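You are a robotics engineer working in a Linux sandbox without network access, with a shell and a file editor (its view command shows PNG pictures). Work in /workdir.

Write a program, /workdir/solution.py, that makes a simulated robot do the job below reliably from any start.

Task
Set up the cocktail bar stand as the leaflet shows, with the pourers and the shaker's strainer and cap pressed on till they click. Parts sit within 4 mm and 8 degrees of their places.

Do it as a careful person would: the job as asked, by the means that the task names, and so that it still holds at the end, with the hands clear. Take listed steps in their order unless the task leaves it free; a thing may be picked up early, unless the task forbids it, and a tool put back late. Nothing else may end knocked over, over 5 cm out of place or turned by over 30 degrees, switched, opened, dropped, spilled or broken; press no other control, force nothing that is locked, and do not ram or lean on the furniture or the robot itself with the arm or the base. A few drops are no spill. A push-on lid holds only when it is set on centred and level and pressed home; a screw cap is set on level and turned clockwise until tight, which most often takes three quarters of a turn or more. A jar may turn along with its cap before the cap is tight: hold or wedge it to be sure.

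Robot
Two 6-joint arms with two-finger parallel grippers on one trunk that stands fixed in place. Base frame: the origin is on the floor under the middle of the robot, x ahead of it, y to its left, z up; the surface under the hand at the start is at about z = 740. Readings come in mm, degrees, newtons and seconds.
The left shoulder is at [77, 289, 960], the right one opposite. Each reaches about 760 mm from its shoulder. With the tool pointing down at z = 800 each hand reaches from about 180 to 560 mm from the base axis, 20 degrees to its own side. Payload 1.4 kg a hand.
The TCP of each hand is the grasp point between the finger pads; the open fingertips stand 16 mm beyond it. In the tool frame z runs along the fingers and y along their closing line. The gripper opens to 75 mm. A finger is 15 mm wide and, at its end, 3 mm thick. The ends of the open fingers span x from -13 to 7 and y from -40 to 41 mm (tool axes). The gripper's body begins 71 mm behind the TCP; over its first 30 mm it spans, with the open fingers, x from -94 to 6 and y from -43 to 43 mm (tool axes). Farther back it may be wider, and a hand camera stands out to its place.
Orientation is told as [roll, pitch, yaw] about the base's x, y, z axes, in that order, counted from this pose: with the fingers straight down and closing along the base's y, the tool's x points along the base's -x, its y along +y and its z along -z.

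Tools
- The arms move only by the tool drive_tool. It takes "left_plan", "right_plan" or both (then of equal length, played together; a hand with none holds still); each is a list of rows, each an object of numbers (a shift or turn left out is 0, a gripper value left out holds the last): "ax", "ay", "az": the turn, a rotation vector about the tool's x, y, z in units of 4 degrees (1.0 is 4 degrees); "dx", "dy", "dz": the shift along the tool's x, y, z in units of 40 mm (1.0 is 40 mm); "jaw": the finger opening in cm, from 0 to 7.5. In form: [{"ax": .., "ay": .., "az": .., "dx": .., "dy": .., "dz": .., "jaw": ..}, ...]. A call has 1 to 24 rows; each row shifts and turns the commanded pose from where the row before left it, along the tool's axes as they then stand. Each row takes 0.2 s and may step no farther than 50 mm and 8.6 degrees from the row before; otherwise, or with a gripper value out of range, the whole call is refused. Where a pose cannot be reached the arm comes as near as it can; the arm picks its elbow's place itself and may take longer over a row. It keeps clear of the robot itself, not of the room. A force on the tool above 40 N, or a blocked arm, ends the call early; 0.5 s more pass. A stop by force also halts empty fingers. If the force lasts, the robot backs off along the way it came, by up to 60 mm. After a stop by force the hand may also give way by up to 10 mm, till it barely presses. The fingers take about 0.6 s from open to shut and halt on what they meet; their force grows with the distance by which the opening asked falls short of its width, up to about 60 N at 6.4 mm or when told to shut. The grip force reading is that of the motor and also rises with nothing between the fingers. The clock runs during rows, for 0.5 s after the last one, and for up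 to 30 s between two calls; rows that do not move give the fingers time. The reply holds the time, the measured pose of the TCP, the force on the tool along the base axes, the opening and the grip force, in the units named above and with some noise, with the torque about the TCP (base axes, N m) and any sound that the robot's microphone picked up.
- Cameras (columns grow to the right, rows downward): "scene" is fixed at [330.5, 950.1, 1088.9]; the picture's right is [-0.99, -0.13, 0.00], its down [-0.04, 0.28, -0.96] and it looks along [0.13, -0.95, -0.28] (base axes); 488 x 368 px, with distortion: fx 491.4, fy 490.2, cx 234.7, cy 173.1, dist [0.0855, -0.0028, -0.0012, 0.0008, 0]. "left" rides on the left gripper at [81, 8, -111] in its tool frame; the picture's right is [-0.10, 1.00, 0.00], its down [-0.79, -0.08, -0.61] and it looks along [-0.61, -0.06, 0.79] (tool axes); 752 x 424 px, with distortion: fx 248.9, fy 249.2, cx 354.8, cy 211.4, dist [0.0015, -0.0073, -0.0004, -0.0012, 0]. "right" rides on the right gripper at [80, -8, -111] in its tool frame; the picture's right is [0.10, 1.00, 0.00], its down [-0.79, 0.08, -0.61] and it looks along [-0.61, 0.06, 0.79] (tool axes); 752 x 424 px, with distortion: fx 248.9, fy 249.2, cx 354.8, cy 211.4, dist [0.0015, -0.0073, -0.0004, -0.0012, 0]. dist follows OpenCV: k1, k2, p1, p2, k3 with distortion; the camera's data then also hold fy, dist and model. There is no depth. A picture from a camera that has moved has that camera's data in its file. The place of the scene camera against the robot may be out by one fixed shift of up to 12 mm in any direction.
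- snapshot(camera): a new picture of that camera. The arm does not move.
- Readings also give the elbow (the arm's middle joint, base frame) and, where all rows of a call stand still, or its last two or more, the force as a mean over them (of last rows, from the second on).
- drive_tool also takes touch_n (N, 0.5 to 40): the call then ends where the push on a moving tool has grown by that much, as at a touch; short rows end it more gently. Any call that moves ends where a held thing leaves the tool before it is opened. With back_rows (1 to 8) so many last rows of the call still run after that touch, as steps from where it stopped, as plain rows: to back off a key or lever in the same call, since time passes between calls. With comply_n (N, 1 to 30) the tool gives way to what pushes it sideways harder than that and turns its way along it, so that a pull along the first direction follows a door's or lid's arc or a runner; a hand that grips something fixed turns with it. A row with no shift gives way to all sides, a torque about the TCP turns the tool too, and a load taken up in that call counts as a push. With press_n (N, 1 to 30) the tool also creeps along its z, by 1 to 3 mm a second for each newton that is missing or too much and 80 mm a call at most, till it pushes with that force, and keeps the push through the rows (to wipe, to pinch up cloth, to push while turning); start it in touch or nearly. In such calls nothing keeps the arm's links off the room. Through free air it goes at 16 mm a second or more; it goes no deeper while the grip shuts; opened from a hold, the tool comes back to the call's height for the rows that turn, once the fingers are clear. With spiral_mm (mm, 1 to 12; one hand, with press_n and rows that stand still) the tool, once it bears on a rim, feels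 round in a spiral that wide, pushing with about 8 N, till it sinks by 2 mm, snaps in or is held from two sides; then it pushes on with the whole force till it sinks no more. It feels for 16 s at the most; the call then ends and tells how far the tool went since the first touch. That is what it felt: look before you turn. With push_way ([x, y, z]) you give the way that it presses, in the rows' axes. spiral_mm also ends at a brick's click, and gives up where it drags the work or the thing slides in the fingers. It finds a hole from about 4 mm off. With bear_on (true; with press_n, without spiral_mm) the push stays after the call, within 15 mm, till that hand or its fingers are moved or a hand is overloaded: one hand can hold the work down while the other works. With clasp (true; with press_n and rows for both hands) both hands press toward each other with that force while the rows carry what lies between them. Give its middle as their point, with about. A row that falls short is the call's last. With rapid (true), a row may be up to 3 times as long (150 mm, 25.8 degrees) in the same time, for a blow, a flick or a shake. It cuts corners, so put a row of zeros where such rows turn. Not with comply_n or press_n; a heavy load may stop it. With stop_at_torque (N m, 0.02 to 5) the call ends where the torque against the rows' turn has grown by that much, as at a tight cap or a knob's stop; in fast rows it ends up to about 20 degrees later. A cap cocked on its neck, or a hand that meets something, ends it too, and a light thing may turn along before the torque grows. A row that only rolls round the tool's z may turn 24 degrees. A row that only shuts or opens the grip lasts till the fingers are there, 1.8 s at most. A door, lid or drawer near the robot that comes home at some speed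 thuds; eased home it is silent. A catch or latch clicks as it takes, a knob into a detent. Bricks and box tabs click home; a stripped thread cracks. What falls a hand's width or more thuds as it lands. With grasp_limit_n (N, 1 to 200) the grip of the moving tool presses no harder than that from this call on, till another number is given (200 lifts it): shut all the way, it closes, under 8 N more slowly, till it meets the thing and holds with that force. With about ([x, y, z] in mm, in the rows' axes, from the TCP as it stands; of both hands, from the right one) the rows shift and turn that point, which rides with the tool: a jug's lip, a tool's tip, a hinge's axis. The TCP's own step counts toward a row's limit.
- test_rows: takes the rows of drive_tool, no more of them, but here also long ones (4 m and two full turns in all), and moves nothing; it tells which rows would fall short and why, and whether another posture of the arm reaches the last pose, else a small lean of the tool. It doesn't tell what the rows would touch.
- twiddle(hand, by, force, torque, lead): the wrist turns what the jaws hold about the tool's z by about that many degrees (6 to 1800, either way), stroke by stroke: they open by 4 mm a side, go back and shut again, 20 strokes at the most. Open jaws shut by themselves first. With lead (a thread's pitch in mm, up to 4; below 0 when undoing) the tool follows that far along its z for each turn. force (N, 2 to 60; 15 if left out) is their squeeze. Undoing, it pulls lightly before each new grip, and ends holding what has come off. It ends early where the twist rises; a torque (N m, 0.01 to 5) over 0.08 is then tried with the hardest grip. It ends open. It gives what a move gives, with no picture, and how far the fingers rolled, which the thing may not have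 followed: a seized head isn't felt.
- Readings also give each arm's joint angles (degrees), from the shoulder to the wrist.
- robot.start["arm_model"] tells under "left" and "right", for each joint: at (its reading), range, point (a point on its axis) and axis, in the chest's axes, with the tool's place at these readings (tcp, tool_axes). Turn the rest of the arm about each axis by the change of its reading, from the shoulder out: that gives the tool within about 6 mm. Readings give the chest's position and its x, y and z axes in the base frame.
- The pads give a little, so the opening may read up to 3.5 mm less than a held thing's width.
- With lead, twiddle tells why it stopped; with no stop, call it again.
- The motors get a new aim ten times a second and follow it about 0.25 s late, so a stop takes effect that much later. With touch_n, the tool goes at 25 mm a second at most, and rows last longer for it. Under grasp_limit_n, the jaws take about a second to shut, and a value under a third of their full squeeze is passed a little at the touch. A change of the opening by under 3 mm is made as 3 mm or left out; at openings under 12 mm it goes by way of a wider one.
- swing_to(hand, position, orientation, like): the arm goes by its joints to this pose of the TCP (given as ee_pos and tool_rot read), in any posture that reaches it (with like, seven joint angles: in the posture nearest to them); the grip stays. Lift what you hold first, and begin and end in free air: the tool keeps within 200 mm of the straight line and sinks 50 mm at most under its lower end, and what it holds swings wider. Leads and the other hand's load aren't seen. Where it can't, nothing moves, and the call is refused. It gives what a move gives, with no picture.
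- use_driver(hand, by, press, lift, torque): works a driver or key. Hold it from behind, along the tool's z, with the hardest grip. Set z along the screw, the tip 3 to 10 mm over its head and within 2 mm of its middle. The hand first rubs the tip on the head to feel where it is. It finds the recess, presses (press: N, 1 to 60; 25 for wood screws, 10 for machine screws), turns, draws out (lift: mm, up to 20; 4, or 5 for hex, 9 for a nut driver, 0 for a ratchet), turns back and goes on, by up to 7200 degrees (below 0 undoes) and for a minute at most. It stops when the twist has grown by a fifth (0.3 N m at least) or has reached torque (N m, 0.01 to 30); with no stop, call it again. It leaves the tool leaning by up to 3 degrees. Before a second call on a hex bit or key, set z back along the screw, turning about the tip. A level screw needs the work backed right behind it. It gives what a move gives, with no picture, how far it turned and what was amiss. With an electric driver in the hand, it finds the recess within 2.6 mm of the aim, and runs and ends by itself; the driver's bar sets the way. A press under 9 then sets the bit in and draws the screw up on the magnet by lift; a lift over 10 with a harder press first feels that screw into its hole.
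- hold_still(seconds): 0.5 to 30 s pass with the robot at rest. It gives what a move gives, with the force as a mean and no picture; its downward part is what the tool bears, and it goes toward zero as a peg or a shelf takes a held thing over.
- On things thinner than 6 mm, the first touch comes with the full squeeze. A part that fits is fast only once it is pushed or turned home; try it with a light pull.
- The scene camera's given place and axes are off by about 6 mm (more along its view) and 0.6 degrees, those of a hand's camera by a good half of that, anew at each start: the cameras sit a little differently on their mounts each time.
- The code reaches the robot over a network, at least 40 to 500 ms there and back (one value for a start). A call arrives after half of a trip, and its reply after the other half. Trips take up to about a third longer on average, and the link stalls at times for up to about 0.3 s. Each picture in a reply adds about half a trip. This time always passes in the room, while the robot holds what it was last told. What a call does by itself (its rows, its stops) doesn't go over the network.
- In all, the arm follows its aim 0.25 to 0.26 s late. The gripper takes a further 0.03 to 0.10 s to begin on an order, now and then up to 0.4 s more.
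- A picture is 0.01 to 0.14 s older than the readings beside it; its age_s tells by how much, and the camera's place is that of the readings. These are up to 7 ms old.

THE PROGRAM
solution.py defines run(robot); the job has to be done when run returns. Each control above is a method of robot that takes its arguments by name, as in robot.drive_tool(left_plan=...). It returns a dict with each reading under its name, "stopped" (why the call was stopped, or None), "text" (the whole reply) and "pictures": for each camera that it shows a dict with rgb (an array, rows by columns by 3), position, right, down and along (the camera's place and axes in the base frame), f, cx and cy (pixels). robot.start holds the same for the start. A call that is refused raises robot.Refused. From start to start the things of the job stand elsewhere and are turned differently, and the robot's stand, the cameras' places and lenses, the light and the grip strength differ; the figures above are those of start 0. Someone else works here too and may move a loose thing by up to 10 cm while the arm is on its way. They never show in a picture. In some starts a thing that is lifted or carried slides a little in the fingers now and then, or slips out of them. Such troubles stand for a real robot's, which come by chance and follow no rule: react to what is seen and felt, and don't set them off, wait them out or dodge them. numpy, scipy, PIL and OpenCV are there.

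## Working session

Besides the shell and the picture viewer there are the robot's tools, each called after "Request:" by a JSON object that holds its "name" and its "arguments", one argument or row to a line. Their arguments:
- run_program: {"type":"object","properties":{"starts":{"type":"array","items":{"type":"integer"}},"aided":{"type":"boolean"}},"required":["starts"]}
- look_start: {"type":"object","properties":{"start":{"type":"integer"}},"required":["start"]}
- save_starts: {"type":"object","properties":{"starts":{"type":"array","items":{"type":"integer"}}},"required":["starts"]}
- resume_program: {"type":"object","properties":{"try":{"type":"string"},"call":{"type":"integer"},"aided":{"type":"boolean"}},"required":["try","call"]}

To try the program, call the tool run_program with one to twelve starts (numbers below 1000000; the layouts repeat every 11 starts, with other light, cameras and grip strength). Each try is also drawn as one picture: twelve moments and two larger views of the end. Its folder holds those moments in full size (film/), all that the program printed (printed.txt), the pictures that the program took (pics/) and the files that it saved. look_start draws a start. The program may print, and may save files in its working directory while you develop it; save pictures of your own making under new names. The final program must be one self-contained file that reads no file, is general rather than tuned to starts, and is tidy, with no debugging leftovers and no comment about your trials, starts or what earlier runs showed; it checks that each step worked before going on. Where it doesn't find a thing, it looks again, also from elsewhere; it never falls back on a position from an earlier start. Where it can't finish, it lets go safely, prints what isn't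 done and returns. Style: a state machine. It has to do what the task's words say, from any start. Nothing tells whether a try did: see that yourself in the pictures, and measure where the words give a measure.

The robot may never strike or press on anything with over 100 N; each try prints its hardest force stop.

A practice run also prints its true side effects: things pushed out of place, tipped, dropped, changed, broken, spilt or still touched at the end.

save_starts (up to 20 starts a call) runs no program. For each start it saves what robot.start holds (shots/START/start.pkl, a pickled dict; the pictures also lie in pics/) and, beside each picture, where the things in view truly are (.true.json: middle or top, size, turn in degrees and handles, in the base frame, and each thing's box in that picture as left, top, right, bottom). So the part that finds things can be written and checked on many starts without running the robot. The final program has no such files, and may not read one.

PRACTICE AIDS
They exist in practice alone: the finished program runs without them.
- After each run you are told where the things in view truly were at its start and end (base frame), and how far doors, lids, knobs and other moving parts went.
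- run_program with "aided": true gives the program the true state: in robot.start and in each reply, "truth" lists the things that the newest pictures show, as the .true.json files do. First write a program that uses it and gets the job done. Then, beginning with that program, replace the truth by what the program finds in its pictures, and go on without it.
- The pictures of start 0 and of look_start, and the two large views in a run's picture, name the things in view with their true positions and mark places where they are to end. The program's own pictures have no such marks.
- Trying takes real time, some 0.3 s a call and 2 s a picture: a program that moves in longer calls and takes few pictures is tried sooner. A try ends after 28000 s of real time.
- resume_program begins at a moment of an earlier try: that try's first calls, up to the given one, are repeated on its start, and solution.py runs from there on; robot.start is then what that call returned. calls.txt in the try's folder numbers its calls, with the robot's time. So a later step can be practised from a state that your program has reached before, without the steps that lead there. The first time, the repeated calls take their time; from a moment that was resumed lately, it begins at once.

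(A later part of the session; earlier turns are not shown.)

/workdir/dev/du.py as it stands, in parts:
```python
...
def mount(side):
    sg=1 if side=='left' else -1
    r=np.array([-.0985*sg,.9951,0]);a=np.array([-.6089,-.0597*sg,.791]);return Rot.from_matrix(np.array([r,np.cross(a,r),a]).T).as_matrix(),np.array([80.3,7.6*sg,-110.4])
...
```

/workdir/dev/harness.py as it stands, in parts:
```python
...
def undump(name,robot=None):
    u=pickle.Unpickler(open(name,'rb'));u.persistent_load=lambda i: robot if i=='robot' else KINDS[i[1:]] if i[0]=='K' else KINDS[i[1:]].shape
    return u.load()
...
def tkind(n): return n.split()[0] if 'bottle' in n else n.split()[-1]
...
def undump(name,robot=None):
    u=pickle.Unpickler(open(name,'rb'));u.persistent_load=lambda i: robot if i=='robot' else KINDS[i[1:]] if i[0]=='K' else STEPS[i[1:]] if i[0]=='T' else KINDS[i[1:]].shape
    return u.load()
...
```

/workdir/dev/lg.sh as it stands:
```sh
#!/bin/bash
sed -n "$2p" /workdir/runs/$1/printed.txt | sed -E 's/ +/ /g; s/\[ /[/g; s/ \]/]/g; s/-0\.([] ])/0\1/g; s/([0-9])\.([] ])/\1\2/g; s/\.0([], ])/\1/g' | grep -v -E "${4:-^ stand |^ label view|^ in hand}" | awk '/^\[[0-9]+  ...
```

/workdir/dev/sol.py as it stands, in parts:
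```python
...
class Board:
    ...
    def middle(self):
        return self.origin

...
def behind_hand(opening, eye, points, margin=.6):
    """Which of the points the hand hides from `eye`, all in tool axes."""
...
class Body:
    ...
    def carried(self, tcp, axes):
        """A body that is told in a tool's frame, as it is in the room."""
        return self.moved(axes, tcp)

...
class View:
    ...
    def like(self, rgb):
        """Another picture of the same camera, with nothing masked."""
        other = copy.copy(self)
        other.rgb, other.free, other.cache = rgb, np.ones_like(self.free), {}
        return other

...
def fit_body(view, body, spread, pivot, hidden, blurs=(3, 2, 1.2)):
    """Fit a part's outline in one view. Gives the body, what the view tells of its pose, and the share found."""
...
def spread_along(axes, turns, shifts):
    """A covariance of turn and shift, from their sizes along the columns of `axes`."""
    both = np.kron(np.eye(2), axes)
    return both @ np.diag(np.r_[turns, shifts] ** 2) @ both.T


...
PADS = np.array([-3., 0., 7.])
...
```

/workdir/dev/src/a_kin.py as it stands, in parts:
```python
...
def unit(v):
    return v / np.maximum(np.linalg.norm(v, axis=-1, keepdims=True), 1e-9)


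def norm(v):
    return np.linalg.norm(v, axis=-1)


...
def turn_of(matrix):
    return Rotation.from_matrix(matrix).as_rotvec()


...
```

```bash
cd /workdir/dev; ./lg.sh 038_start6 455,770 300 "^ label view|^ in hand|^ follow stand False|^ stand|^ rim" | head -90
```

```text
 closed 28.5 28.0 |
541 lift: held [-4.5 0 1.5] [0.2 -5.3 -0.3] T[2, -4, 1] z[758, 803] tilt0 yaw-180.0 |
543 carry: put cost 2.7 [535.1 -65.4 848.6] [0 0 1] |
544 insert: held [0.3 -0.1 -0.2] [0.2 0.5 -0.2] T[1, -5, -1] z[876, 928] tilt5 yaw171.0 | touch 1.4 way 1 [0.5 0.9 3.1] | held [-0.2 0.1 0.2] [-0.2 -0.4 0.2] T[2, -5, 0] z[848, 900] tilt5 yaw171.0 | foot [-0.8 0.2 -2.7] [5.6, 1.6, 4.5] |
559 withdraw:
561 insert: held [1.7 -0.2 0.4] [-0.2 0.9 0.2] T[2, -3, -2] z[868, 919] tilt5 yaw171.0 | touch 1.4 way 0 [2.8 2.8 4.4] | held [3.6 -0.8 -1.3] [0.6 4.6 -0.8] T[4, -4, -1] z[848, 902] tilt7 yaw170.0 | foot [1.1 -1.7 -0.9] [4.7, 2.5, 5] |
574 withdraw:
576 insert: held [-1.7 0.5 1.1] [-0.5 -2.8 0.7] T[2, -4, -3] z[864, 919] tilt7 yaw170.0 | touch 2.4 way 1 [3.2 -0.3 5.2] |
587 withdraw:
589 insert: held [-2.7 0.6 -0.5] [-0.2 -1.2 0.2] T[3, -6, 1] z[869, 917] tilt2 yaw170.0 | touch 1.9 way 0 [2.3 -0.4 0.8] | held [2.9 -0.8 -1.5] [0.7 4.2 -0.9] T[3, -4, 0] z[848, 900] tilt5 yaw170.0 | foot [-0.1 -2 -2.2] [3.9, 2.4, 2.2] |
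604 withdraw:
606 insert: held [-1.2 0.4 1.8] [-0.3 -3.6 0.3] T[3, -5, -1] z[867, 919] tilt5 yaw170.0 | touch 0.9 way 0 [2.7 -0.2 0.5] | held [-0.2 -0.6 0.2] [0.5 -0.4 -0.6] T[2, -4, -1] z[849, 900] tilt5 yaw170.0 | foot [0.7 0.9 -1.1] [1.4, 0.9, 2] |
615 withdraw:
617 insert: held [0.5 0.4 0.7] [-0.2 -0.6 0.3] T[2, -5, -2] z[875, 925] tilt4 yaw170.0 | touch 0.7 way 0 [5.1 -7.6 9] |
623 withdraw:
625 insert: held [-2.1 0.4 -1.5] [-0.2 0.7 0.3] T[2, -6, 0] z[873, 927] tilt8 yaw169.0 | touch 0.9 way 1 [5.9 1 -5.5] | held [3.7 -0.6 -1.8] [0.4 5.2 -0.5] T[2, -5, 0] z[847, 901] tilt7 yaw169.0 | foot [0.6 1.6 -3.2] [4.1, 2.1, 4.5] |
636 withdraw:TROUBLE strainer: the part does not go in |
638 try_again: held [-0.7 0.5 1.7] [-0.6 -3 0.8] T[2, -5, -1] z[889, 940] tilt5 yaw169.0 |
641 carry: put cost 2 [535.1 -65.4 848.6] [0 0 1] |
642 insert: held [1.6 -0.7 -0.6] [0.5 1.9 -0.7] T[3, -6, 0] z[869, 921] tilt5 yaw149.0 | touch 1 way 1 [2.1 2.5 3.6] | held [-1.2 1 0.6] [-0.6 -1.8 0.8] T[2, -6, -1] z[849, 899] tilt4 yaw146.0 | foot [-0.8 -0.1 -2.9] [4.6, 2, 3.3] |
652 withdraw:
654 insert: held [1.4 -0.2 1.1] [0.1 -0.5 -0.1] T[3, -6, 0] z[868, 918] tilt4 yaw146.0 | touch 1 way 0 [0.5 2.2 1.8] | held [3.1 -1.4 -1] [0.9 3.9 -1.2] T[4, -4, 0] z[848, 901] tilt6 yaw147.0 | foot [0.8 -1.2 -1.9] [4.3, 3, 3.7] |
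669 withdraw:
671 insert: held [0.5 -0.5 1.1] [0.2 -1.1 -0.3] T[5, -4, -1] z[871, 924] tilt6 yaw147.0 | touch 0.9 way 1 [1.5 -1.5 6.2] |
682 withdraw:
684 insert: held [-4.8 2 -0.5] [-1.1 -2.3 1.6] T[2, -4, 1] z[871, 922] tilt4 yaw147.0 | touch 0.4 way 0 [3 1 2] | held [-0.3 0.1 -0.1] [-0.1 0 0.1] T[2, -6, -1] z[848, 901] tilt6 yaw147.0 | foot [-0.5 -0.9 -2.8] [4.4, 2.1, 2.7] |
696 withdraw:
698 insert: held [1.2 -0.1 1.1] [0 -0.6 0] T[3, -5, 0] z[865, 918] tilt6 yaw147.0 | touch 1 way 0 [2.5 1 6.7] |
705 withdraw:
707 insert: SLID 1.17 [0.5 -0.1 -3.5] | held [-2.2 0.2 -4.3] [-0.1 -1.6 0.2] T[3, -4, -1] z[866, 924] tilt10 yaw148.0 | touch 2.1 way 0 [4.1 -5.6 2.5] | held [-0.6 -0.8 0.2] [0.5 -0.7 -0.7] T[3, -5, -4] z[848, 901] tilt6 yaw146.0 | foot [-0.4 -5.4 -0.8] [-4.7, -2.9, 1.9] |
723 withdraw:
725 insert: held [0.6 -0.1 0.5] [-0.1 -0.1 0.1] T[4, -6, -3] z[862, 914] tilt6 yaw146.0 | touch 3.1 way 1 [2 -0.2 6.4] |
738 withdraw:TROUBLE strainer: the part does not go in |
740 try_again: SLID 1.15 [0.4 0.2 -1.5] | held [-2 0.8 -2.7] [-0.3 -0.5 0.5] T[4, -5, -1] z[890, 936] tilt1 yaw147.0 |
743 put_away: put cost 0.6 [295.5 -5.7 740] [0 0 1] |
745 set_down: held [3.5 -1.6 -1.5] [0.9 4.7 -1.3] T[1, 1, -3] z[744, 800] tilt8 yaw-144.0 | set down [-0.5 0.1 4.4] [0 0 1] |
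754 inspect: sight [1.8 5.3 -0.4] [0 0 0] 0.28 T[1, -2, 0] z[740, 785] tilt0 yaw-144.0 |
755 plan:strainer cost 2.9 right axis [-0.5 0 -0.9] at [296.7 -0.7 762.1] |
755 approach: sight [0.5 3.3 -0.7] [0 0 0] 0.3 T[1, -6, 1] z[740, 785] tilt0 yaw-144.0 |
757 grasp: at grip [0.5 0.5 0.4] [0 -0.2 -0.1] | closed 28.9 28.0 |
761 lift: held [-0.9 0.2 0.4] [-0.1 -1 0.1] T[1, -5, 1] z[761, 806] tilt0 yaw-144.0 |
763 carry: put cost 1.9 [535.1 -65.4 848.6] [0 0 1] |
765 insert: held [0.4 -0.1 0] [0.2 0.6 -0.3] T[0, -6, 2] z[878, 925] tilt1 yaw157.0 | touch 0.8 way 1 [1.3 1 -2.4] | held [0 0.1 0] [-0.1 0.2 0.2] T[0, -7, 3] z[850, 895] tilt0 yaw156.0 | foot [0.3 0 -7.1] [4.4, 3.5, 2.6] |
775 lower: held [0 0 0.1] [0 0.2 0] T[0, -6, 1] z[850, 895] tilt0 yaw156.0 | foot [-0.2 -0.2 -6.9] [0.6, -1.2, 6.8] |
780 inspect: sight [-2.4 2 -0.2] [0 -0.1 0] 0.26 T[2, -6, 2] z[850, 895] tilt0 yaw156.0 |
781 plan_press: regrip cost 3.8 right axis [-0.5 0 -0.8] |
781 approach: sight [-2.3 0.8 -0.5] [0 0 0] 0.26 T[2, -4, 2] z[850, 895] tilt0 yaw156.0 |
783 grasp: at grip [-1.2 -0.2 0] [-0.4 0.5 -0.5] | closed 28.5 28 |
789 press: press 8 [-1.6 1.2 0.7] 6 | press 12 [-2.5 1.8 0.3] 11 | press 16 [-4.7 0.6 -1.3] 13 | ! call 793 drive_tool {'heard': 'snap'} | press 20 [-5.6 0.8 -3.2] 18 |
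796 inspect: sight [-2.5 1.8 -1] [0 0 0] 0.26 T[1, -6, 1] z[849, 894] tilt0 yaw156.0 |
797 plan:cap cost 7 right axis [-0.5 0 -0.9] at [338.4 -143.8 752] |
797 approach: sight [2 -10.8 -0.1] [0 0 0] 0.03  |TROUBLE cap: the part is not where it was |
802 make_sure: make sure 0 [0 0 0]  |TROUBLE cap: the part is lost |
809 search: candidate cap [355.4 -209.8 752] [0 0 1] 1.41  | confirmed 0.89 [356.6 -208 751.5] [0 0 1]  |
826 plan:cap cost 7 right axis [-0.5 0 -0.9] at [356.6 -208 751.5] |
826 approach: sight [-2.6 -1.8 -0.2] [0 0.1 0] 0.28  |
828 grasp: at grip [0 -0.4 -0.9] [-0.3 0.2 -0.4] | closed 33.8 34.0 |
834 lift: held [0.3 0.1 0.1] [-0.2 0.7 0.2]  |
836 carry: put cost 6 [535.1 -65.4 882.1] [0 0 1] |
837 insert: held [-0.1 -0.2 0.2] [0.2 -0.1 -0.2]  |TROUBLE cap: there is no room to work the part in |
838 try_again: held [-0.1 0 0.1] [0 0.1 0]  |
841 carry: put cost 6.2 [535.1 -65.4 882.1] [0 0 1] |
842 insert: held [-0.2 0.1 0.1] [-0.1 -0.5 0.2]  | touch 1.1 way 1 [1.5 0.8 -3.6] | held [0 0 0] [0 0.1 0]  | foot [1.5 0.2 -11.2] [3.5, 1.5, 3] |
857 lower: held [0 0 0] [0 0.1 -0.1]  | foot [-0.8 -1 -11.4] [2.7, 1.2, 2.8] |
862 inspect: sight [-2.6 0.1 -1] [0 0 0] 0.28  |
863 plan_press: regrip cost 5.1 right axis [-0.6 0 -0.8] |
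863 approach: sight [-3 -0.4 -1] [0 0 0] 0.27  |
865 grasp: at grip [-1 0 0.2] [-0.2 0.6 0] | closed 0 0 |
871 press: press 8 [-2.8 -1.2 -0.3] 7 | press 12 [-4.9 -3 -2.2] 9 | press 16 [-6.2 -3.8 -3.7] 13 | ! call 875 drive_tool {'stopped': 'stopped in row 3 (right hand): the arm was blocked (hand on something outside); the commanded pose is now the measured one', 'heard': 'snap', 'stopped in row 3 (right
879 inspect: sight [-4.6 -2.9 -1] [0 0 0] 0.23  |
880 plan_press:
880 plan:jigger cost 3.3 left axis [-0.6 0 -0.8] at [578.8 313.9 764.5] |
880 approach: sight [0.6 0.8 -0.7] [0 0 0] 0.3 T[1, -6, 1] z[740, 790] tilt0 yaw160.0 |
884 grasp: at grip [1.9 0.6 3.5] [-0.2 -0.6 0.2] | closed 40.3 42.0 |
891 lift: held [0.3 -0.4 -0.3] [0.2 0.6 -0.3] T[1, -5, 2] z[753, 805] tilt2 yaw160.0 |
893 carry: put cost 1.3 [459.1 -71.8 760] [0 0 1] |
```

```bash
cd /workdir/dev; cat ov.py; ls ../runs/038_start6/views | grep strainer | tr '\n' ' '; ./lg.sh 038_start6 446,457 400 "^ label view"; cat src/c_view.py
```

```text
from dv import *
from harness import undump
import glob
def overlay(v,size=330,raw=False):
    if hasattr(v,'held'):
        w=v.like(v.rgb);w.eye,w.axes=v.mount;p,_=v.held.edges(w.eye);p=p[~behind_hand(v.opening,w.eye,p)];allp=w.project(v.held.balls()[:,:3])
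    else: w=v;p,_=v.body.edges(v.eye);p=p[v.shows(p)];allp=w.project(v.body.balls()[:,:3])
    c=(allp.min(0)+allp.max(0))/2;r=int(max((allp.max(0)-allp.min(0)).max()/2+14,32));k=size/(2*r)
    M=np.array([[k,0,-k*(c[0]-r)],[0,k,-k*(c[1]-r)]]);im=cv2.warpAffine(((v.rgb/255.)**.75*255).astype(np.uint8),M,(size,size),flags=cv2.INTER_CUBIC)
    if not raw:
        for u in w.project(p)*k+M[:,2]: cv2.circle(im,tuple((u*8).round().astype(int).tolist()),7,(0,255,255),-1,8,3)
        if hasattr(v,'marks'):
            for u in v.project(v.marks)*k+M[:,2]: cv2.circle(im,tuple((u*8).round().astype(int).tolist()),7,(255,0,255),-1,8,3)
    return up(im)
def views(run,pat='*'): return [(f.split('/')[-1][:-4],undump(f)) for f in sorted(glob.glob(f'/workdir/runs/{run}/views/*{pat}*.pkl'))]
if __name__=='__main__':
    L=[x for pat in sys.argv[2].split(',') for x in views(sys.argv[1],pat)];n=int(sys.argv[3]) if len(sys.argv)>3 else 12;raw='r' in sys.argv[4:];ims=[]
    for name,v in L[:n]:
        for r in ([True,False] if raw else [False]):
            im=overlay(v,raw=r);cv2.putText(im,name,(3,14),0,.45,(255,255,0));ims.append(im)
    jpg(grid(ims,4))
099_sight_strainer.pkl 100_held_strainer.pkl 101_held_strainer.pkl 102_try_strainer.pkl 103_held_strainer.pkl 104_try_strainer.pkl 105_held_strainer.pkl 106_held_strainer.pkl 107_try_strainer.pkl 108_held_strainer.pkl 109_try_strainer.pkl 110_held_strainer.pkl 111_held_strainer.pkl 112_try_strainer.pkl 113_held_strainer.pkl 114_held_strainer.pkl 115_try_strainer.pkl 116_held_strainer.pkl 117_try_strainer.pkl 118_held_strainer.pkl 119_held_strainer.pkl 120_try_strainer.pkl 121_held_strainer.pkl 122_held_strainer.pkl 123_try_strainer.pkl 124_held_strainer.pkl 125_held_strainer.pkl 126_held_strainer.pkl 127_sight_strainer.pkl 128_sight_strainer.pkl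 129_held_strainer.pkl 130_held_strainer.pkl 131_try_strainer.pkl 132_try_strainer.pkl 133_sight_strainer.pkl 134_sight_strainer.pkl 135_sight_strainer.pkl 259_sight_strainer.pkl 260_sight_strainer.pkl 261_sight_strainer.pkl 322_sight_strainer.pkl 323_sight_strainer.pkl 324_sight_strainer.pkl 375_sight_strainer.pkl 376_sight_strainer.pkl 377_sight_strainer.pkl 
531 inspect: sight [-2.2 0.2 -2.2] [0.1 -0.2 0] 0.39 T[0, -6, 2] z[758, 858] tilt0 yaw-149.0 |
532 plan:strainer cost 2.7 right axis [-0.5 0 -0.9] at [418.4 -169.8 762.5] |
532 approach: sight [-5 -0.2 -0.3] [0 0 0] 0.25 T[4, -3, 0] z[740, 785] tilt0 yaw-179.0 |
534 grasp: at grip [1.1 0.1 0.2] [-0.1 0.4 -0.1] | closed 28.5 28.0 |
541 lift: in hand 0.1 |


# ---------------------------------------------------------------- pictures and edge fitting

EDGE_NOISE = .7
HUES = np.array([[1 / 3, 1 / 3, 1 / 3], [1.6, -1.6, 0], [.5, .5, -1]]).T


def sample(image, pixels):
    flat = pixels.reshape(-1, 2).astype(np.float32)
    padded = np.pad(flat, ((0, -len(flat) % 256), (0, 0))).reshape(-1, 256, 2)
    values = cv2.remap(image, padded, None, cv2.INTER_LINEAR)
    return values.reshape(padded.shape[0] * 256, -1)[:len(flat)].reshape(*pixels.shape[:-1], -1)


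def edge_field(contrast, faint=.035):
    """Edge strength, from 0 to 1, times (cos, sin) of twice the gradient's angle."""
    light = 8 * (cv2.blur(contrast[..., 0], (7, 7))[..., None] + .3)
    gx, gy = cv2.Sobel(contrast, -1, 1, 0) / light, cv2.Sobel(contrast, -1, 0, 1) / light
    field = np.dstack([(gx * gx - gy * gy).sum(2), 2 * (gx * gy).sum(2)])
    return field / (norm(field)[..., None] + faint ** 2)


class View:
    """A picture of a hand's camera, with the best estimate of where the camera was."""

    def __init__(self, picture, side, joints, opening):
        self.rgb = np.ascontiguousarray(picture['rgb'][..., :3])
        self.focal = np.array([picture['f'], picture.get('fy', picture['f'])])
        self.centre = np.array([picture['cx'], picture['cy']])
        self.lens = np.array(picture.get('dist', np.zeros(5)))
        self.side, self.joints, self.opening = side, joints, opening
        self.eye = self.axes = self.free = self.wood = None
        self.cache = {}

    def like(self, rgb):
        """Another picture of the same camera, with nothing masked."""
        other = copy.copy(self)
        other.rgb, other.free, other.cache = rgb, np.ones_like(self.free), {}
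        return other

    def pixels(self, local):
        xy = local[..., :2] / np.maximum(local[..., 2:], 1.)
        x, y = xy[..., 0], xy[..., 1]
        r2 = np.minimum(x * x + y * y, 4.)
        k1, k2, p1, p2, k3 = self.lens
        gain = 1 + r2 * (k1 + r2 * (k2 + r2 * k3))
        return self.centre + self.focal * np.stack([x * gain + 2 * p1 * x * y + p2 * (r2 + 2 * x * x),
                                                    y * gain + 2 * p2 * x * y + p1 * (r2 + 2 * y * y)], -1)

    def project(self, points):
        return self.pixels((points - self.eye) @ self.axes)

    def mask_hand(self, mount_place, mount_axes):
        free = np.zeros(self.rgb.shape[:2], np.uint8)
        free[1:-1, 1:-1] = 1
        for piece in hand_outline(self.opening):
            corners = self.pixels((piece - mount_place) @ mount_axes)
            cv2.fillConvexPoly(free, cv2.convexHull(corners.round().astype(np.int32)), 0)
        self.free = cv2.erode(free, np.ones((7, 7), np.uint8))

    def shows(self, points):
        column, row = np.moveaxis(self.project(points).round(), -1, 0)
        height, width = self.free.shape
        inside = self.free[row.clip(0, height - 1).astype(int), column.clip(0, width - 1).astype(int)] > 0
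        return inside & (unit(points - self.eye) @ self.axes[:, 2] > .4)

    def learn_wood(self):
        """The table's colour in this picture; all other colours are told against it."""
        grid = np.mgrid[200:700:20, -500:560:20, TABLE:TABLE + 1].reshape(3, -1).T
        seen = self.shows(grid)
        colours = (sample(self.rgb, self.project(grid[seen])) if seen.sum() > 30 else self.rgb[::8, ::8].reshape(-1, 3)) + 1.
        colours = colours[colours.sum(1) >= np.percentile(colours.sum(1), 35)]
        self.wood = np.median(colours, 0)

    def contrast(self):
        """Brightness, and the two ways in which a colour can differ from the table's, weighted for edges."""
        if 'contrast' not in self.cache:
            self.cache['contrast'] = cv2.GaussianBlur(cv2.transform(self.rgb.astype(np.float32), HUES.T / self.wood), (0, 0), .6)
        return self.cache['contrast']

    def likeness(self, colour):
        """How much each pixel looks like one of the COLOURS, from 0 to 1."""
        if colour not in self.cache:
            image = self.contrast()
            hue = image[..., 1:] / (image[..., :1] + .1)
            *centre, wide, high = COLOURS[colour]
            match = np.exp(-.5 * (((hue - np.float32(centre)) / np.float32([wide, high])) ** 2).sum(2))
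            self.cache[colour] = cv2.GaussianBlur(match / (match + .25) * 1.25 * self.free, (0, 0), 1.2)
        return self.cache[colour]

    def colour_fill(self, body, colour, against):
        """How well a colour shows just inside a body's outline, less `against` times how well just outside."""
        if colour == 'steel':
            return .25
        mask, band, (height, radius) = np.zeros_like(self.free), np.ones((15, 15), np.uint8), body.shape.profile.T
        rings = self.project(body.at(height)[:, None] + radius[:, None, None] * heading(np.arange(24) * np.pi / 12) @ body.axes.T)
        for pair in zip(rings, rings[1:]):
            cv2.fillConvexPoly(mask, cv2.convexHull(np.vstack(pair).round().astype(np.int32)), 1)
        inside, outside = (mask - cv2.erode(mask, band)) * self.free, (cv2.dilate(mask, band) - mask) * self.free
        return (self.likeness(colour) * (inside / (inside.sum() + 30) - against * outside / (outside.sum() + 30))).sum()

    def edge_field(self, blur):
        if 'field' not in self.cache:
            self.cache['field'] = edge_field(self.contrast()) * self.free[..., None]
        if blur not in self.cache:
            self.cache[blur] = cv2.GaussianBlur(self.cache['field'], (0, 0), blur)
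        return self.cache[blur]

    def normals(self, points, ways):
        along = unit(self.project(points + .05 * ways) - self.project(points))
        return along[..., ::-1] * [1, -1]

    def motion(self, points, pivot):
        """How the points' pixels move with a turn about `pivot` and a shift of what they lie on."""
        shift = np.stack([self.project(points + .01 * step) - self.project(points) for step in np.eye(3)], -1) / .01
        return np.concatenate([np.cross((points - pivot)[:, None], shift), shift], -1)


def doubled(normals):
    x, y = normals[..., 0], normals[..., 1]
    return np.stack([x * x - y * y, 2 * x * y], -1)


def search_edges(view, points, ways, pivot, spread, blurs):
    """The turn and shift, drawn from the covariance `spread`, that best lays the edges on the picture's."""
    pixels, motion = view.project(points), view.motion(points, pivot)
    wanted = doubled(view.normals(points, ways))
    mean, now = np.zeros(6), spread
    for k, blur in enumerate(blurs):
        twists = RNG.multivariate_normal(mean, now, 400 if k else 1200, method='eigh')
        moved = pixels + (twists @ motion.reshape(-1, 6).T).reshape(len(twists), -1, 2)
        score = np.einsum('tpc,pc->t', sample(view.edge_field(blur), moved), wanted)
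        best = twists[np.argsort(-score)[:12]]
        mean = best[:4].mean(0)
        now = np.cov(best.T) + spread * .1 ** (1 + .5 * k)
    return mean


def refine_edges(view, points, ways, pivot, spread, start, widths=(1.6, 1.1, .8, .6, .5, .5)):
    """Fit edges to a fraction of a pixel. Gives the twist, what the picture tells of it, and the share found."""
    normals = view.normals(points, ways)
    slope = np.einsum('pc,pck->pk', normals, view.motion(points, pivot))
    offsets = np.arange(-6, 6.1, .5)
    lines = sample(view.contrast(), view.project(points)[:, None] + offsets[:, None] * normals[:, None])
    strength = norm(lines[:, 2:] - lines[:, :-2]) / (lines[..., 0].mean(1, keepdims=True) + .3)
    before, here, after = strength[:, :-2], strength[:, 1:-1], strength[:, 2:]
    places = offsets[2:-2] + .25 * (before - after) / np.minimum(before - 2 * here + after, -1e-6)
    peaks = np.where((here > before) & (here >= after), here ** 2 / (here ** 2 + .04 ** 2), 0)
    prior, twist = np.linalg.inv(spread), np.zeros(6)
    for width in widths:
        pull = peaks / (1 + ((places - (slope @ twist)[:, None]) / width) ** 2) ** 2
        nearest = pull.argmax(1)[:, None]
        weight, target = np.take_along_axis(pull, nearest, 1), np.take_along_axis(places, nearest, 1)
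        weighted = slope * weight / (EDGE_NOISE * width / widths[-1]) ** 2
        information = weighted.T @ slope
        twist = np.linalg.solve(information + prior, (weighted.T @ target)[:, 0] - prior @ start)
    return twist, information, float(weight.mean())


def fit_edges(view, edges, pivot, spread, blurs=(), rounds=2):
    """Fit a rigid thing. `edges(rotation, shift)` gives its visible edges after that move about `pivot`."""
    twist, information, found = np.zeros(6), np.zeros((6, 6)), 0.
    stages = [blurs[:3], blurs[3:]] if len(blurs) > 3 else [blurs] * bool(blurs)
    for k, stage in enumerate(stages + [None] * rounds):
        points, ways = edges(turn(twist[:3]), twist[3:])
        if len(points) < 8:
            return np.zeros(6), np.zeros((6, 6)), 0.
        if stage:
            step = search_edges(view, points, ways, pivot + twist[3:], spread * .1 ** k, stage)
        else:
            step, information, found = refine_edges(view, points, ways, pivot + twist[3:], spread, twist)
        twist = np.r_[turn_of(turn(step[:3]) @ turn(twist[:3])), twist[3:] + step[3:]]
    return twist, information, found
```

```bash
cd /workdir/dev; ./py ov.py 038_start6 099_sight,100_held,101_held,104_try,106_held,129_held 6 r
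```

```text
(no output)
```

View /workdir/v/a.jpg

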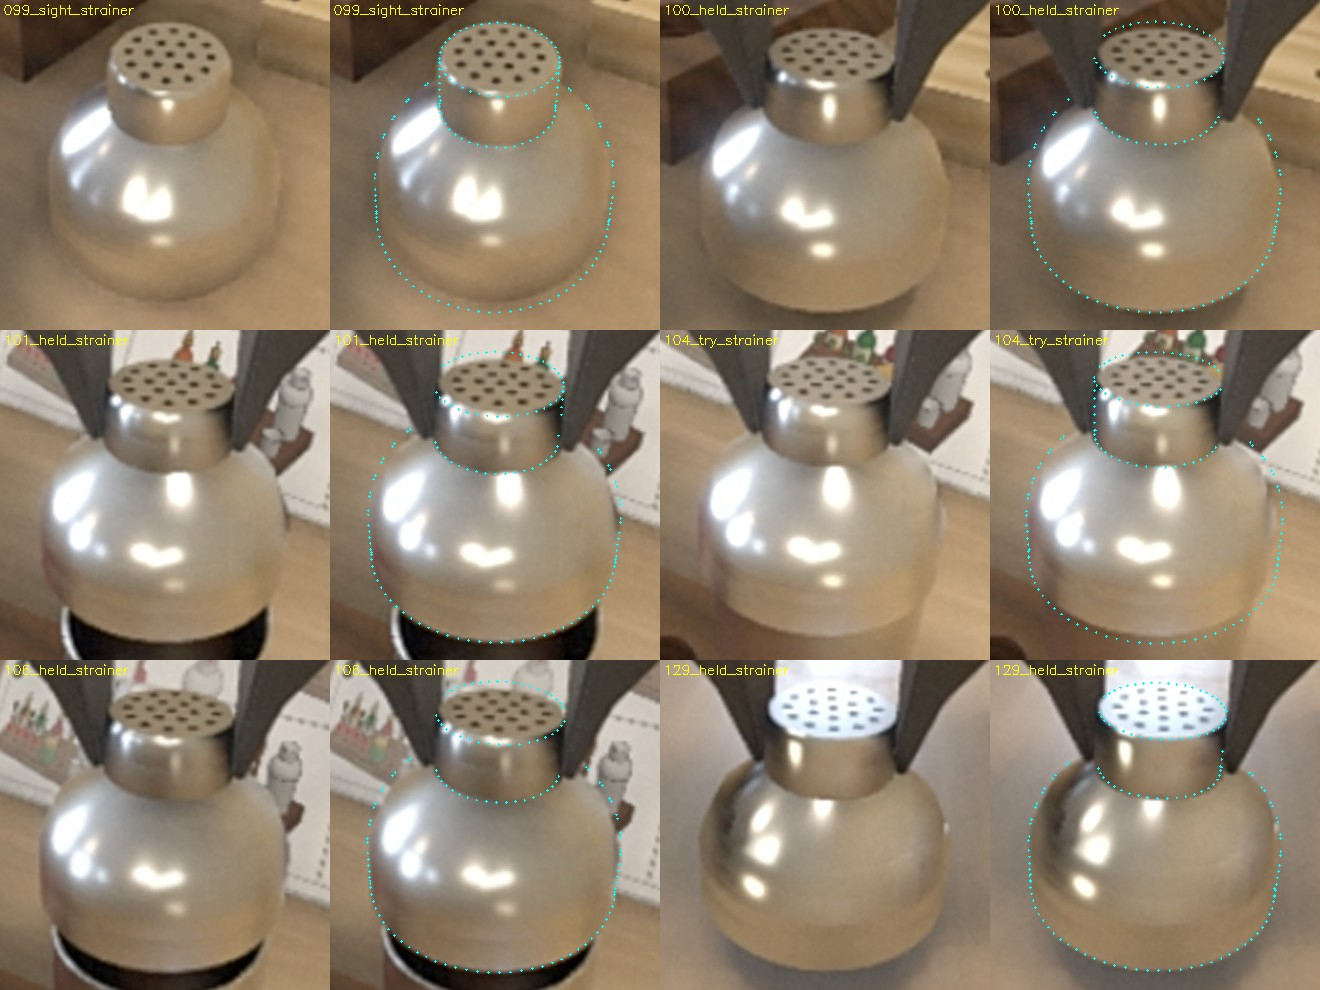

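```bash
cd /workdir/dev; cat > t.py <<'E'
from ov import *
import collections
def refit(v,kind,held,turns,shifts):
    own=v.like(v.rgb);own.eye,own.axes=v.mount
    hidden=lambda p: behind_hand(v.opening,own.eye,p)
    ray=unit((held.middle-own.eye)*[1,0,1])
    spread=spread_along(np.column_stack([np.cross([0,1,0],ray),[0,1,0],ray]),turns,shifts)
    body,info,found=fit_body(own,held,spread,PADS,hidden)
    return found,np.degrees(turn_of(body.axes@held.axes.T))[1],(body.at((PADS-held.foot)@held.axis)-held.at((PADS-held.foot)@held.axis))@np.column_stack([np.cross([0,1,0],ray),ray])
P={'old':([.01,.05,.02],[1.4,.5,.3]),'A':([.01,.02,.02],[2,.5,2]),'B':([.01,.05,.02],[2,.5,2])}
R=collections.defaultdict(list)
for run in sorted(glob.glob('/workdir/runs/03[78]_*')):
    fs=sorted(glob.glob(run+'/views/*.pkl'))
    for a,f in zip(fs,fs[1:]):
        if '_held_' in f and '_sight_' in a:
            v=undump(f);k=f.split('_')[-1][:-4];k2='bottle' if k in('red','green','orange') else k
            R[k2].append([np.r_[refit(v,KINDS[k],v.was,*p)] for p in P.values()])
            if '038_start6' in f and k=='strainer': print(np.array(R[k2][-1]))
for k,L in R.items():
    L=np.array(L);print(k,len(L))
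    for i,n in enumerate(P): print('   ',n,'found',L[:,i,0].mean().round(3),'mean',L[:,i,1:].mean(0),'sd',L[:,i,1:].std(0),'max',np.abs(L[:,i,1:]).max(0))
E
./py t.py
```

```text
[[ 0.2 -5.4 -0.9  0.1]
 [ 0.4 -0.2 -1.3  4.8]
 [ 0.4 -0.4 -1.2  4.8]]
[[ 0.4 -1.1 -0.2  0.1]
 [ 0.4  0.  -0.2  1.3]
 [ 0.4 -0.1 -0.2  1.2]]
bottle 32
    old found 0.39 mean [-2.5 -0.5  0. ] sd [1.5 1.  0.1] max [6.7 4.5 0.3]
    A found 0.41 mean [-0.7 -0.5  0.7] sd [0.5 0.9 1.1] max [2.6 3.8 3.4]
    B found 0.418 mean [-2.2 -0.5  0.5] sd [1.1 1.1 1.1] max [4.8 4.8 3.1]
pourer 39
    old found 0.371 mean [ 0.7 -0.  -0. ] sd [1.1 1.3 0.1] max [3.  4.9 0.3]
    A found 0.38 mean [ 0.1 -0.2 -0.5] sd [0.3 1.5 0.8] max [0.9 5.7 2.3]
    B found 0.387 mean [ 0.8 -0.2 -0.5] sd [1.1 1.5 0.8] max [3.9 6.1 2. ]
tin 9
    old found 0.351 mean [-1.3 -0.1  0.1] sd [1.9 0.8 0.1] max [5.5 1.5 0.3]
    A found 0.399 mean [-0.2 -0.1 -0.4] sd [0.7 1.2 1.7] max [1.5 2.1 3.2]
    B found 0.401 mean [-0.4 -0.2 -0.3] sd [1.3 1.2 1.9] max [2.1 1.8 3.5]
strainer 10
    old found 0.318 mean [-1.5 -1.2  0.1] sd [1.7 1.1 0.1] max [5.4 3.1 0.3]
    A found 0.345 mean [-0.2 -1.3  1.3] sd [0.4 1.1 1.5] max [0.9 3.2 4.8]
    B found 0.334 mean [-0.6 -1.3  1.3] sd [1.  1.1 1.5] max [2.8 3.3 4.8]
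cap 9
    old found 0.446 mean [-0.2 -0.6  0. ] sd [0.5 0.6 0.1] max [0.7 1.4 0.2]
    A found 0.497 mean [-0.1 -0.5 -0. ] sd [0.3 0.6 1.3] max [0.5 1.4 2.2]
    B found 0.504 mean [-0.  -0.5 -0. ] sd [0.3 0.6 1.2] max [0.5 1.4 2.3]
jigger 9
    old found 0.413 mean [ 0.1 -0.3  0. ] sd [0.5 0.5 0.1] max [0.8 1.1 0.3]
    A found 0.424 mean [-0.1 -0.3  0.4] sd [0.5 0.4 0.7] max [1.  1.  1.8]
    B found 0.425 mean [-0.1 -0.3  0.3] sd [0.6 0.4 0.6] max [1.2 1.  1.4]
jar 9
    old found 0.483 mean [-0.2 -0.6 -0. ] sd [0.1 0.8 0.2] max [0.4 1.9 0.5]
    A found 0.512 mean [-0.2 -0.6  0. ] sd [0.2 0.8 0.7] max [0.4 2.  1.5]
    B found 0.513 mean [-0.2 -0.6 -0. ] sd [0.2 0.8 0.7] max [0.5 2.  1.5]
muddler 9
    old found 0.306 mean [-2.5  0.   0.1] sd [0.9 0.5 0. ] max [4.1 0.8 0.1]
    A found 0.332 mean [-1.3 -0.8  2.1] sd [0.4 0.4 0.7] max [1.8 1.5 3.5]
    B found 0.333 mean [-1.8 -0.5  1.5] sd [0.5 0.4 0.7] max [3.  1.2 2.7]
```

```bash
cd /workdir/dev; cat > t.py <<'E'
from ov import *
from harness import tkind
import collections
def refit(v,held,turns,shifts):
    own=v.like(v.rgb);own.eye,own.axes=v.mount
    ray=unit((held.middle-own.eye)*[1,0,1])
    spread=spread_along(np.column_stack([np.cross([0,1,0],ray),[0,1,0],ray]),turns,shifts)
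    return fit_body(own,held,spread,PADS,lambda p: behind_hand(v.opening,own.eye,p))
O=([.01,.05,.02],[1.4,.5,.3]);A=([.01,.02,.02],[2,.5,2]);C=([.01,.03,.02],[1.6,.5,1.5]);D=([.01,.04,.02],[1.4,.5,1.]);E=([.01,.015,.02],[2,.5,2])
P={'old':(O,O,O),'AAA':(A,A,A),'CCC':(C,C,C),'AAD':(A,A,D),'EEC':(E,E,C)}
R=collections.defaultdict(list)
for run in sorted(glob.glob('/workdir/runs/03[78]_*')):
    fs=sorted(glob.glob(run+'/views/*.pkl'))
    for a,f in zip(fs,fs[1:]):
        if '_held_' in f or '_try_' in f:
            v=undump(f);k=f.split('_')[-1][:-4];k2='bottle' if k in('red','green','orange') else k
            first='_sight_' in a
            if first: H={n:v.was for n in P}
            Rt=v.axes@v.mount[1].T;tcp=v.eye-Rt@v.mount[0];row=[]
            T=[t for t in v.truth if tkind(t['name'])==k]
            for n,p in P.items():
                H[n],_,found=refit(v,H[n],*p[0 if first else 1 if '_held_' in f else 2]);b=H[n].carried(tcp,Rt)
                if T:
                    t=min(T,key=lambda t:norm(t['centre']-b.middle))
                    row.append([found,np.degrees(np.arccos(b.axis[2]))-t['tilt'],norm(t['centre']-b.middle),t['centre'][2]-b.middle[2]])
            if T and row[0][2]<15: R[k2].append(row)
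for k,L in R.items():
    L=np.array(L);print(k,len(L))
    for i,n in enumerate(P): print('   ',n,'found',L[:,i,0].mean().round(3),'tilt rms',np.sqrt((L[:,i,1]**2).mean()).round(1),'dz',L[:,i,3].mean().round(1),L[:,i,3].std().round(1))
E
./py t.py
```

```text
bottle 140
    old found 0.343 tilt rms 3.4 dz 0.5 1.6
    AAA found 0.376 tilt rms 1.2 dz -0.4 2.3
    CCC found 0.368 tilt rms 2.0 dz -0.1 1.8
    AAD found 0.366 tilt rms 1.7 dz -0.0 1.8
    EEC found 0.375 tilt rms 1.3 dz -0.2 2.1
pourer 151
    old found 0.386 tilt rms 2.3 dz 0.3 1.6
    AAA found 0.377 tilt rms 1.5 dz 0.1 1.5
    CCC found 0.379 tilt rms 1.8 dz 0.2 1.5
    AAD found 0.38 tilt rms 1.8 dz 0.2 1.5
    EEC found 0.374 tilt rms 1.7 dz 0.2 1.5
tin 38
    old found 0.361 tilt rms 2.1 dz 1.7 1.1
    AAA found 0.413 tilt rms 1.3 dz 1.2 1.3
    CCC found 0.411 tilt rms 1.2 dz 1.1 1.2
    AAD found 0.419 tilt rms 1.4 dz 1.1 1.3
    EEC found 0.414 tilt rms 1.3 dz 1.2 1.1
strainer 81
    old found 0.325 tilt rms 2.8 dz 1.2 1.3
    AAA found 0.381 tilt rms 0.8 dz 2.9 0.9
    CCC found 0.382 tilt rms 0.8 dz 2.9 0.9
    AAD found 0.381 tilt rms 0.9 dz 2.9 0.9
    EEC found 0.382 tilt rms 0.8 dz 2.9 0.9
jigger 57
    old found 0.374 tilt rms 0.6 dz 0.7 1.3
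    AAA found 0.374 tilt rms 1.0 dz 0.8 1.3
    CCC found 0.382 tilt rms 0.6 dz 0.7 1.4
    AAD found 0.38 tilt rms 0.6 dz 0.7 1.4
    EEC found 0.382 tilt rms 0.6 dz 0.8 1.4
jar 43
    old found 0.43 tilt rms 0.9 dz 0.7 0.8
    AAA found 0.435 tilt rms 0.6 dz 0.8 0.9
    CCC found 0.437 tilt rms 0.6 dz 0.8 0.8
    AAD found 0.44 tilt rms 0.9 dz 0.7 0.8
    EEC found 0.438 tilt rms 0.7 dz 0.8 0.9
muddler 57
    old found 0.277 tilt rms 5.2 dz 1.4 1.7
    AAA found 0.3 tilt rms 2.9 dz 2.1 1.3
    CCC found 0.297 tilt rms 3.5 dz 1.8 1.5
    AAD found 0.298 tilt rms 3.8 dz 1.9 1.5
    EEC found 0.301 tilt rms 3.1 dz 2.0 1.4
cap 2
    old found 0.478 tilt rms 0.3 dz -0.4 0.0
    AAA found 0.511 tilt rms 0.2 dz -0.3 0.2
    CCC found 0.502 tilt rms 0.3 dz -0.3 0.2
    AAD found 0.509 tilt rms 0.2 dz -0.3 0.2
    EEC found 0.5 tilt rms 0.2 dz -0.2 0.2
```

```bash
cd /workdir/dev; X="^ label view|^ in hand|^ follow stand False|^ stand|^ rim|^ held"; n=$(grep -n "muddler cost" ../runs/038_start10/printed.txt | head -1 | cut -d: -f1); ./lg.sh 038_start10 $n,2000 210 "$X" | grep -v "withdraw:$" | head -36; grep -n "TROUBLE" ../runs/038_start10/printed.txt | cut -c1-140
```

```text
muddler cost 8.6 right axis [-0.7 0 -0.7] at [610.8 -306.5 815] |
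848 approach: sight [-6.1 0.7 -1.4] [0.1 0 0] 0.71 T[8, -1, 1] z[744, 886] tilt0 yaw-94.0 |
850 grasp: at grip [0.7 0.7 0.3] [-0.1 -0.1 0.3] | closed 21.7 22.0 |
854 lift:
856 carry: put cost 8.6 [586 40.5 748] [0 0 1] |
858 insert: touch 0.7 way 1 [-2 0.6 4.2] | foot [8.7 0 3.3] [-5.8, -3.7, 4.6] |
871 insert: touch 0.9 way 1 [-3.8 -3.2 4.6] |
879 insert: touch 0.5 way 1 [-2.9 -2.2 5.4] |
891 insert: touch 0.9 way 1 [-3.8 0 5] |
902 insert: touch 1 way 0 [-1.1 -9.2 4.9] |
910 insert: touch 0.6 way 1 [-5.1 -1.1 4.3] | foot [13.1 -1.9 1] [-5.9, -2.3, 4.6] |
924 insert: touch 1.1 way 0 [-4 2.2 4.8] |
935 withdraw:TROUBLE muddler: the part does not go in |
937 try_again:
940 carry: put cost 3.5 [586 40.5 748] [0 0 1] |
941 insert: touch 0.7 way 0 [-3.6 -3 4.5] | foot [15.8 3.8 2.5] [3.1, 3.4, 4.1] |
951 insert: touch 1.8 way 1 [-5.6 -1.8 7.5] |
964 insert: SLID 1.17 [2.6 0.1 -2.9] | touch 0.7 way 0 [-1.5 -2.1 6.9] |
975 insert: touch 0.5 way 1 [-5 -0.7 6.8] |
987 insert: SLID 1.27 [3.8 0.2 -4.4] | touch 0.7 way 1 [-7.6 -1.1 8] |
995 insert: SLID 1.19 [2.9 0.3 -3.6] | touch 0.6 way -1 [-3.3 -0.1 4.8] |
1004 insert: touch 0.8 way 0 [-1.5 -4.6 5] |
1012 withdraw:TROUBLE muddler: the part does not go in |
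1014 try_again: SLID 1.51 [0 0.1 -7.3] |
1017 put_away: put cost 0.7 [363 160.3 740] [0 0 1] |
1019 set_down: set down [0.4 6.8 5.3] [0 0 1] |
1026 inspect: sight [-3.6 -11.3 -0.7] [0 0 0] 0.55 T[6, 2, 1] z[740, 882] tilt0 yaw-8.0 |
1027 make_sure: make sure 1.85 [-2.7 -8.7 0.3] T[5, 0, 0] z[740, 882] tilt0 yaw-8.0 |
1033 plan:muddler cost 4.7 left axis [-0.6 0 -0.8] at [360.3 157.1 811.3] |
1033 approach: sight [-1.7 0.1 -0.3] [0.3 0 0] 0.62 T[6, 0, 0] z[740, 882] tilt0 yaw-8.0 |
1036 grasp: at grip [0.2 1.8 -1.1] [0.8 0.8 0.4] | closed 21.6 22.0 |
1042 lift:
1044 carry: put cost 3.2 [586 40.5 748] [0 0 1] |
1046 insert: touch 4.8 way 0 [-2.1 -5.9 5.1] |
1062 insert: touch 0.8 way 0 [-2.9 -1.6 3.6] | foot [1.9 -0.5 2.4] [4, -2.7, 5.2] |
1072 insert: touch 2.6 way 0 [-3.7 6 3.6] | foot [1.1 0.9 -14.9] [-1.6, 0.9, 1.4] |
235:TROUBLE orange pourer: the fingers did not close on the part
441:TROUBLE red pourer: stopped in row 3 (left hand): the arm was blocked; the commanded pose is now the measured one
558:TROUBLE strainer: stopped in row 3 (right hand): the arm was blocked; the commanded pose is now the measured one
570:TROUBLE cap: the part is not where it was
574:TROUBLE cap: the part is lost
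822:TROUBLE muddler: the part does not go in
884:TROUBLE muddler: the part does not go in
1174:TROUBLE pick 4: stopped in row 8 (right hand): the held thing left the tool; the commanded pose is now the measured one
1189:TROUBLE pick 4: the fingers did not close on the part
1201:TROUBLE pick 4: the fingers did not close on the part
1213:TROUBLE pick 4: the fingers did not close on the part
1229:TROUBLE pick 4: stopped in row 24 (left hand): the held thing left the tool; the commanded pose is now the measured one
```

```bash
cd /workdir/dev; X="^ label view|^ in hand|^ follow stand False|^ stand|^ rim|^ held"; ./lg.sh 038_start10 1160,1290 250 "$X" | grep -v "withdraw:$" | head -44; echo; ./lg.sh 038_start10 228,240 250 "$X";  ./lg.sh 038_start7 395,436 250 "$X"
```

```text
 peck 0.4 [-4.3 1.7 0.3] |
1440 sight_tip: tip score 0.51 | tip 3 [0.9 -0.4 -0.9] T[5, 2, 1] z[830, 923] tilt5 yaw-84 mine [0.8 1.4 57.3] | ! call 1447 drive_tool {'stopped': 'stopped in row 8 (right hand): the held thing left the tool; the commanded pose is now the measured o
1448 after_slip:
1451 search: candidate pick [435.4 204.4 744.6] [0.5 0.9 0.1] 3.64 T[3, -2, 0] z[732, 758] tilt86 yaw-27.0 | confirmed 1.6 [437.5 204.5 744.8] [0.5 0.9 0.1] T[0, -3, 0] z[732, 758] tilt86 yaw-27.0 |
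1468 plan:pick 4 cost 64.7 left axis [1 0 0] at [437.5 204.5 744.8] |
1468 approach: sight [0.9 1.2 -0.1] [0.1 -0.1 0.6] 0.5 T[0, -4, 0] z[732, 758] tilt86 yaw-27.0 |
1471 grasp: at grip [3.9 -4 28.3] [0.9 -1.2 -0.4] | closed 0 14.0 |TROUBLE pick 4: the fingers did not close on the part |
1479 make_sure: make sure 1.66 [-2.1 -2.4 0.6] T[2, -1, 0] z[732, 758] tilt86 yaw-27.0 |
1487 plan:pick 4 cost 57.8 left axis [1 0 0] at [436.3 203.3 745.3] |
1487 approach: sight [1.9 1 0.1] [-0.1 0.1 0.9] 0.5 T[0, -2, 0] z[732, 758] tilt86 yaw-27.0 |
1489 grasp: at grip [2.4 -4.4 30.1] [0.8 -0.7 -0.4] | closed 0 14.0 |TROUBLE pick 4: the fingers did not close on the part |
1497 make_sure: make sure 1.49 [-2.4 0 0.2] T[2, -2, -1] z[732, 758] tilt86 yaw-27.0 |
1503 plan:pick 4 cost 56 left axis [1 0 0] at [435.9 204.4 745.6] |
1503 approach: sight [2.1 -0.3 0.2] [-0.2 0.1 0.7] 0.53 T[0, -2, -1] z[732, 758] tilt86 yaw-27.0 |
1506 grasp: at grip [0.9 -1.9 30.1] [1.8 -0.7 0.4] | closed 0 14.0 |TROUBLE pick 4: the fingers did not close on the part |
1514 make_sure: make sure 1.65 [-1.7 0 -2.1] T[2, -2, 1] z[732, 758] tilt86 yaw-27.0 |
1521 plan:pick 4 cost 76 left axis [1 0 0] at [436.3 204.1 743.6] |
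1521 approach: sight [1.1 -0.3 0.2] [-0.1 0 0.8] 0.54 T[1, -2, 1] z[732, 758] tilt86 yaw-27.0 |
1523 grasp: at grip [-5.7 1.2 3.6] [0.6 1.3 0.2] | closed 12.9 14.0 |
1529 lift:
1531 carry: put cost 18.6 [383 439.1 741.4] [0 -1 0.1] | ! call 1532 drive_tool {'stopped': 'stopped in row 24 (left hand): the held thing left the tool; the commanded pose is now the measured one', 'stopped in row 24 (left hand)': 'the held thing le
1533 after_slip:
1536 search: candidate pick [429.8 276 744.6] [-0.7 0.7 0.1] 3.03 T[1, -1, 0] z[732, 758] tilt86 yaw45.0 | confirmed 1.65 [429.5 276.6 745.3] [-0.7 0.8 0.1] T[2, -2, 0] z[732, 758] tilt86 yaw45.0 |
1554 plan:pick 4 cost 22.3 left axis [-0.8 0 -0.6] at [429.5 276.6 745.3] |
1554 approach: sight [0.2 -1.3 0] [0.1 0.1 -0.8] 0.6 T[1, 0, 0] z[732, 758] tilt86 yaw45.0 |
1557 grasp: at grip [1.3 0.9 2] [-0.3 -0.1 0.2] | closed 13.2 14.0 |
1567 lift:
1569 carry: put cost 2.2 [508.2 134.5 746] [0 0 1] |
1572 sight_tip: tip score 0.48 | tip 3 [-0.5 -0.2 0.7] T[3, 0, 3] z[823, 915] tilt1 yaw-36 mine [-1.2 0.2 57.3] |
1579 peck: peck 0.4 [1.5 -1.8 -8.1] |
1593 lower: foot [-1 -0.8 -26.6] [-1.8, 0.6, 4.9] |
1598 inspect: sight [-5.9 -1.1 -0.9] [-0.7 0 0] 0.45 T[9, 1, 1] z[746, 837] tilt2 yaw-35.0 |
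1599 review: review green 2.97 [0.7 -1.3 0.6] T[1, -1, 0] z[756, 851] tilt0 yaw-92.0 | review red 2.94 [0.5 -0.8 -0.5] T[1, 0, 0] z[756, 851] tilt0 yaw-93.0 | review orange 2.24 [-2 1.2 1.8] T[2, -1, 0] z[756, 851] tilt0 yaw-89.0 | review pick 1 1.78
1609 plan_straighten:


311 plan_press: regrip cost 4 left axis [-0.5 0 -0.8] |
311 approach: sight [1.1 0.1 0.2] [0.4 0.3 0] 0.59 T[2, 0, 1] z[839, 884] tilt0 yaw-50.0 |
313 grasp: at grip [0.5 0.5 -6.8] [0.4 0.5 0.3] | closed 18.2 5 |TROUBLE orange pourer: the fingers did not close on the part |
323 make_sure: make sure 1.58 [0.2 0.2 0.2] T[2, 0, 1] z[839, 884] tilt0 yaw-50.0 |
 sight [3.8 1.3 -1.6] [0.8 -0.3 0] 0.05 T[-2, -2, 2] z[839, 884] tilt0 yaw10.0 |
512 make_sure: make sure 1.13 [0 -1 0.1] T[1, 0, 0] z[839, 884] tilt0 yaw10.0 |
518 plan_press: regrip cost 4.3 left axis [-0.5 0 -0.8] |
518 approach: sight [1.1 2 -0.2] [0.5 1.6 0] 0.65 T[0, -2, 0] z[839, 884] tilt0 yaw10.0 |
521 grasp: at grip [8.3 4.4 -4.8] [0.2 0.2 0.7] | closed 0 5 |TROUBLE red pourer: the fingers did not close on the part |
529 make_sure: make sure 1.66 [1.1 1.7 -0.4] T[-2, -4, 1] z[839, 884] tilt0 yaw10.0 |
535 plan_press: regrip cost 5 left axis [-0.5 0 -0.8] |
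535 approach: sight [0.4 -0.5 0.4] [-0.5 -1 0] 0.6 T[-2, -3, 0] z[839, 884] tilt0 yaw10.0 |
537 grasp: at grip [13.6 -0.3 14.6] [-1 -2.3 0.6] | closed 0 5 |TROUBLE red pourer: the fingers did not close on the part |
545 make_sure: make sure 1.75 [0.5 -1.4 -0.9] T[-3, -2, 1] z[839, 884] tilt0 yaw10.0 |
551 plan_press: regrip cost 4.2 left axis [-0.5 0 -0.8] |
551 approach: sight [-1.2 2.9 0.1] [-0.3 0.3 0] 0.63 T[-1, -5, 1] z[839, 884] tilt0 yaw10.0 |
553 grasp: at grip [2 0 0] [0 0.3 -0.6] | closed 4.9 5 |
562 press: press 8 [2.4 4.2 -0.2] 4 | press 12 [1.1 4.1 -1] 8 | ! call 565 drive_tool {'heard': 'snap'} |
```

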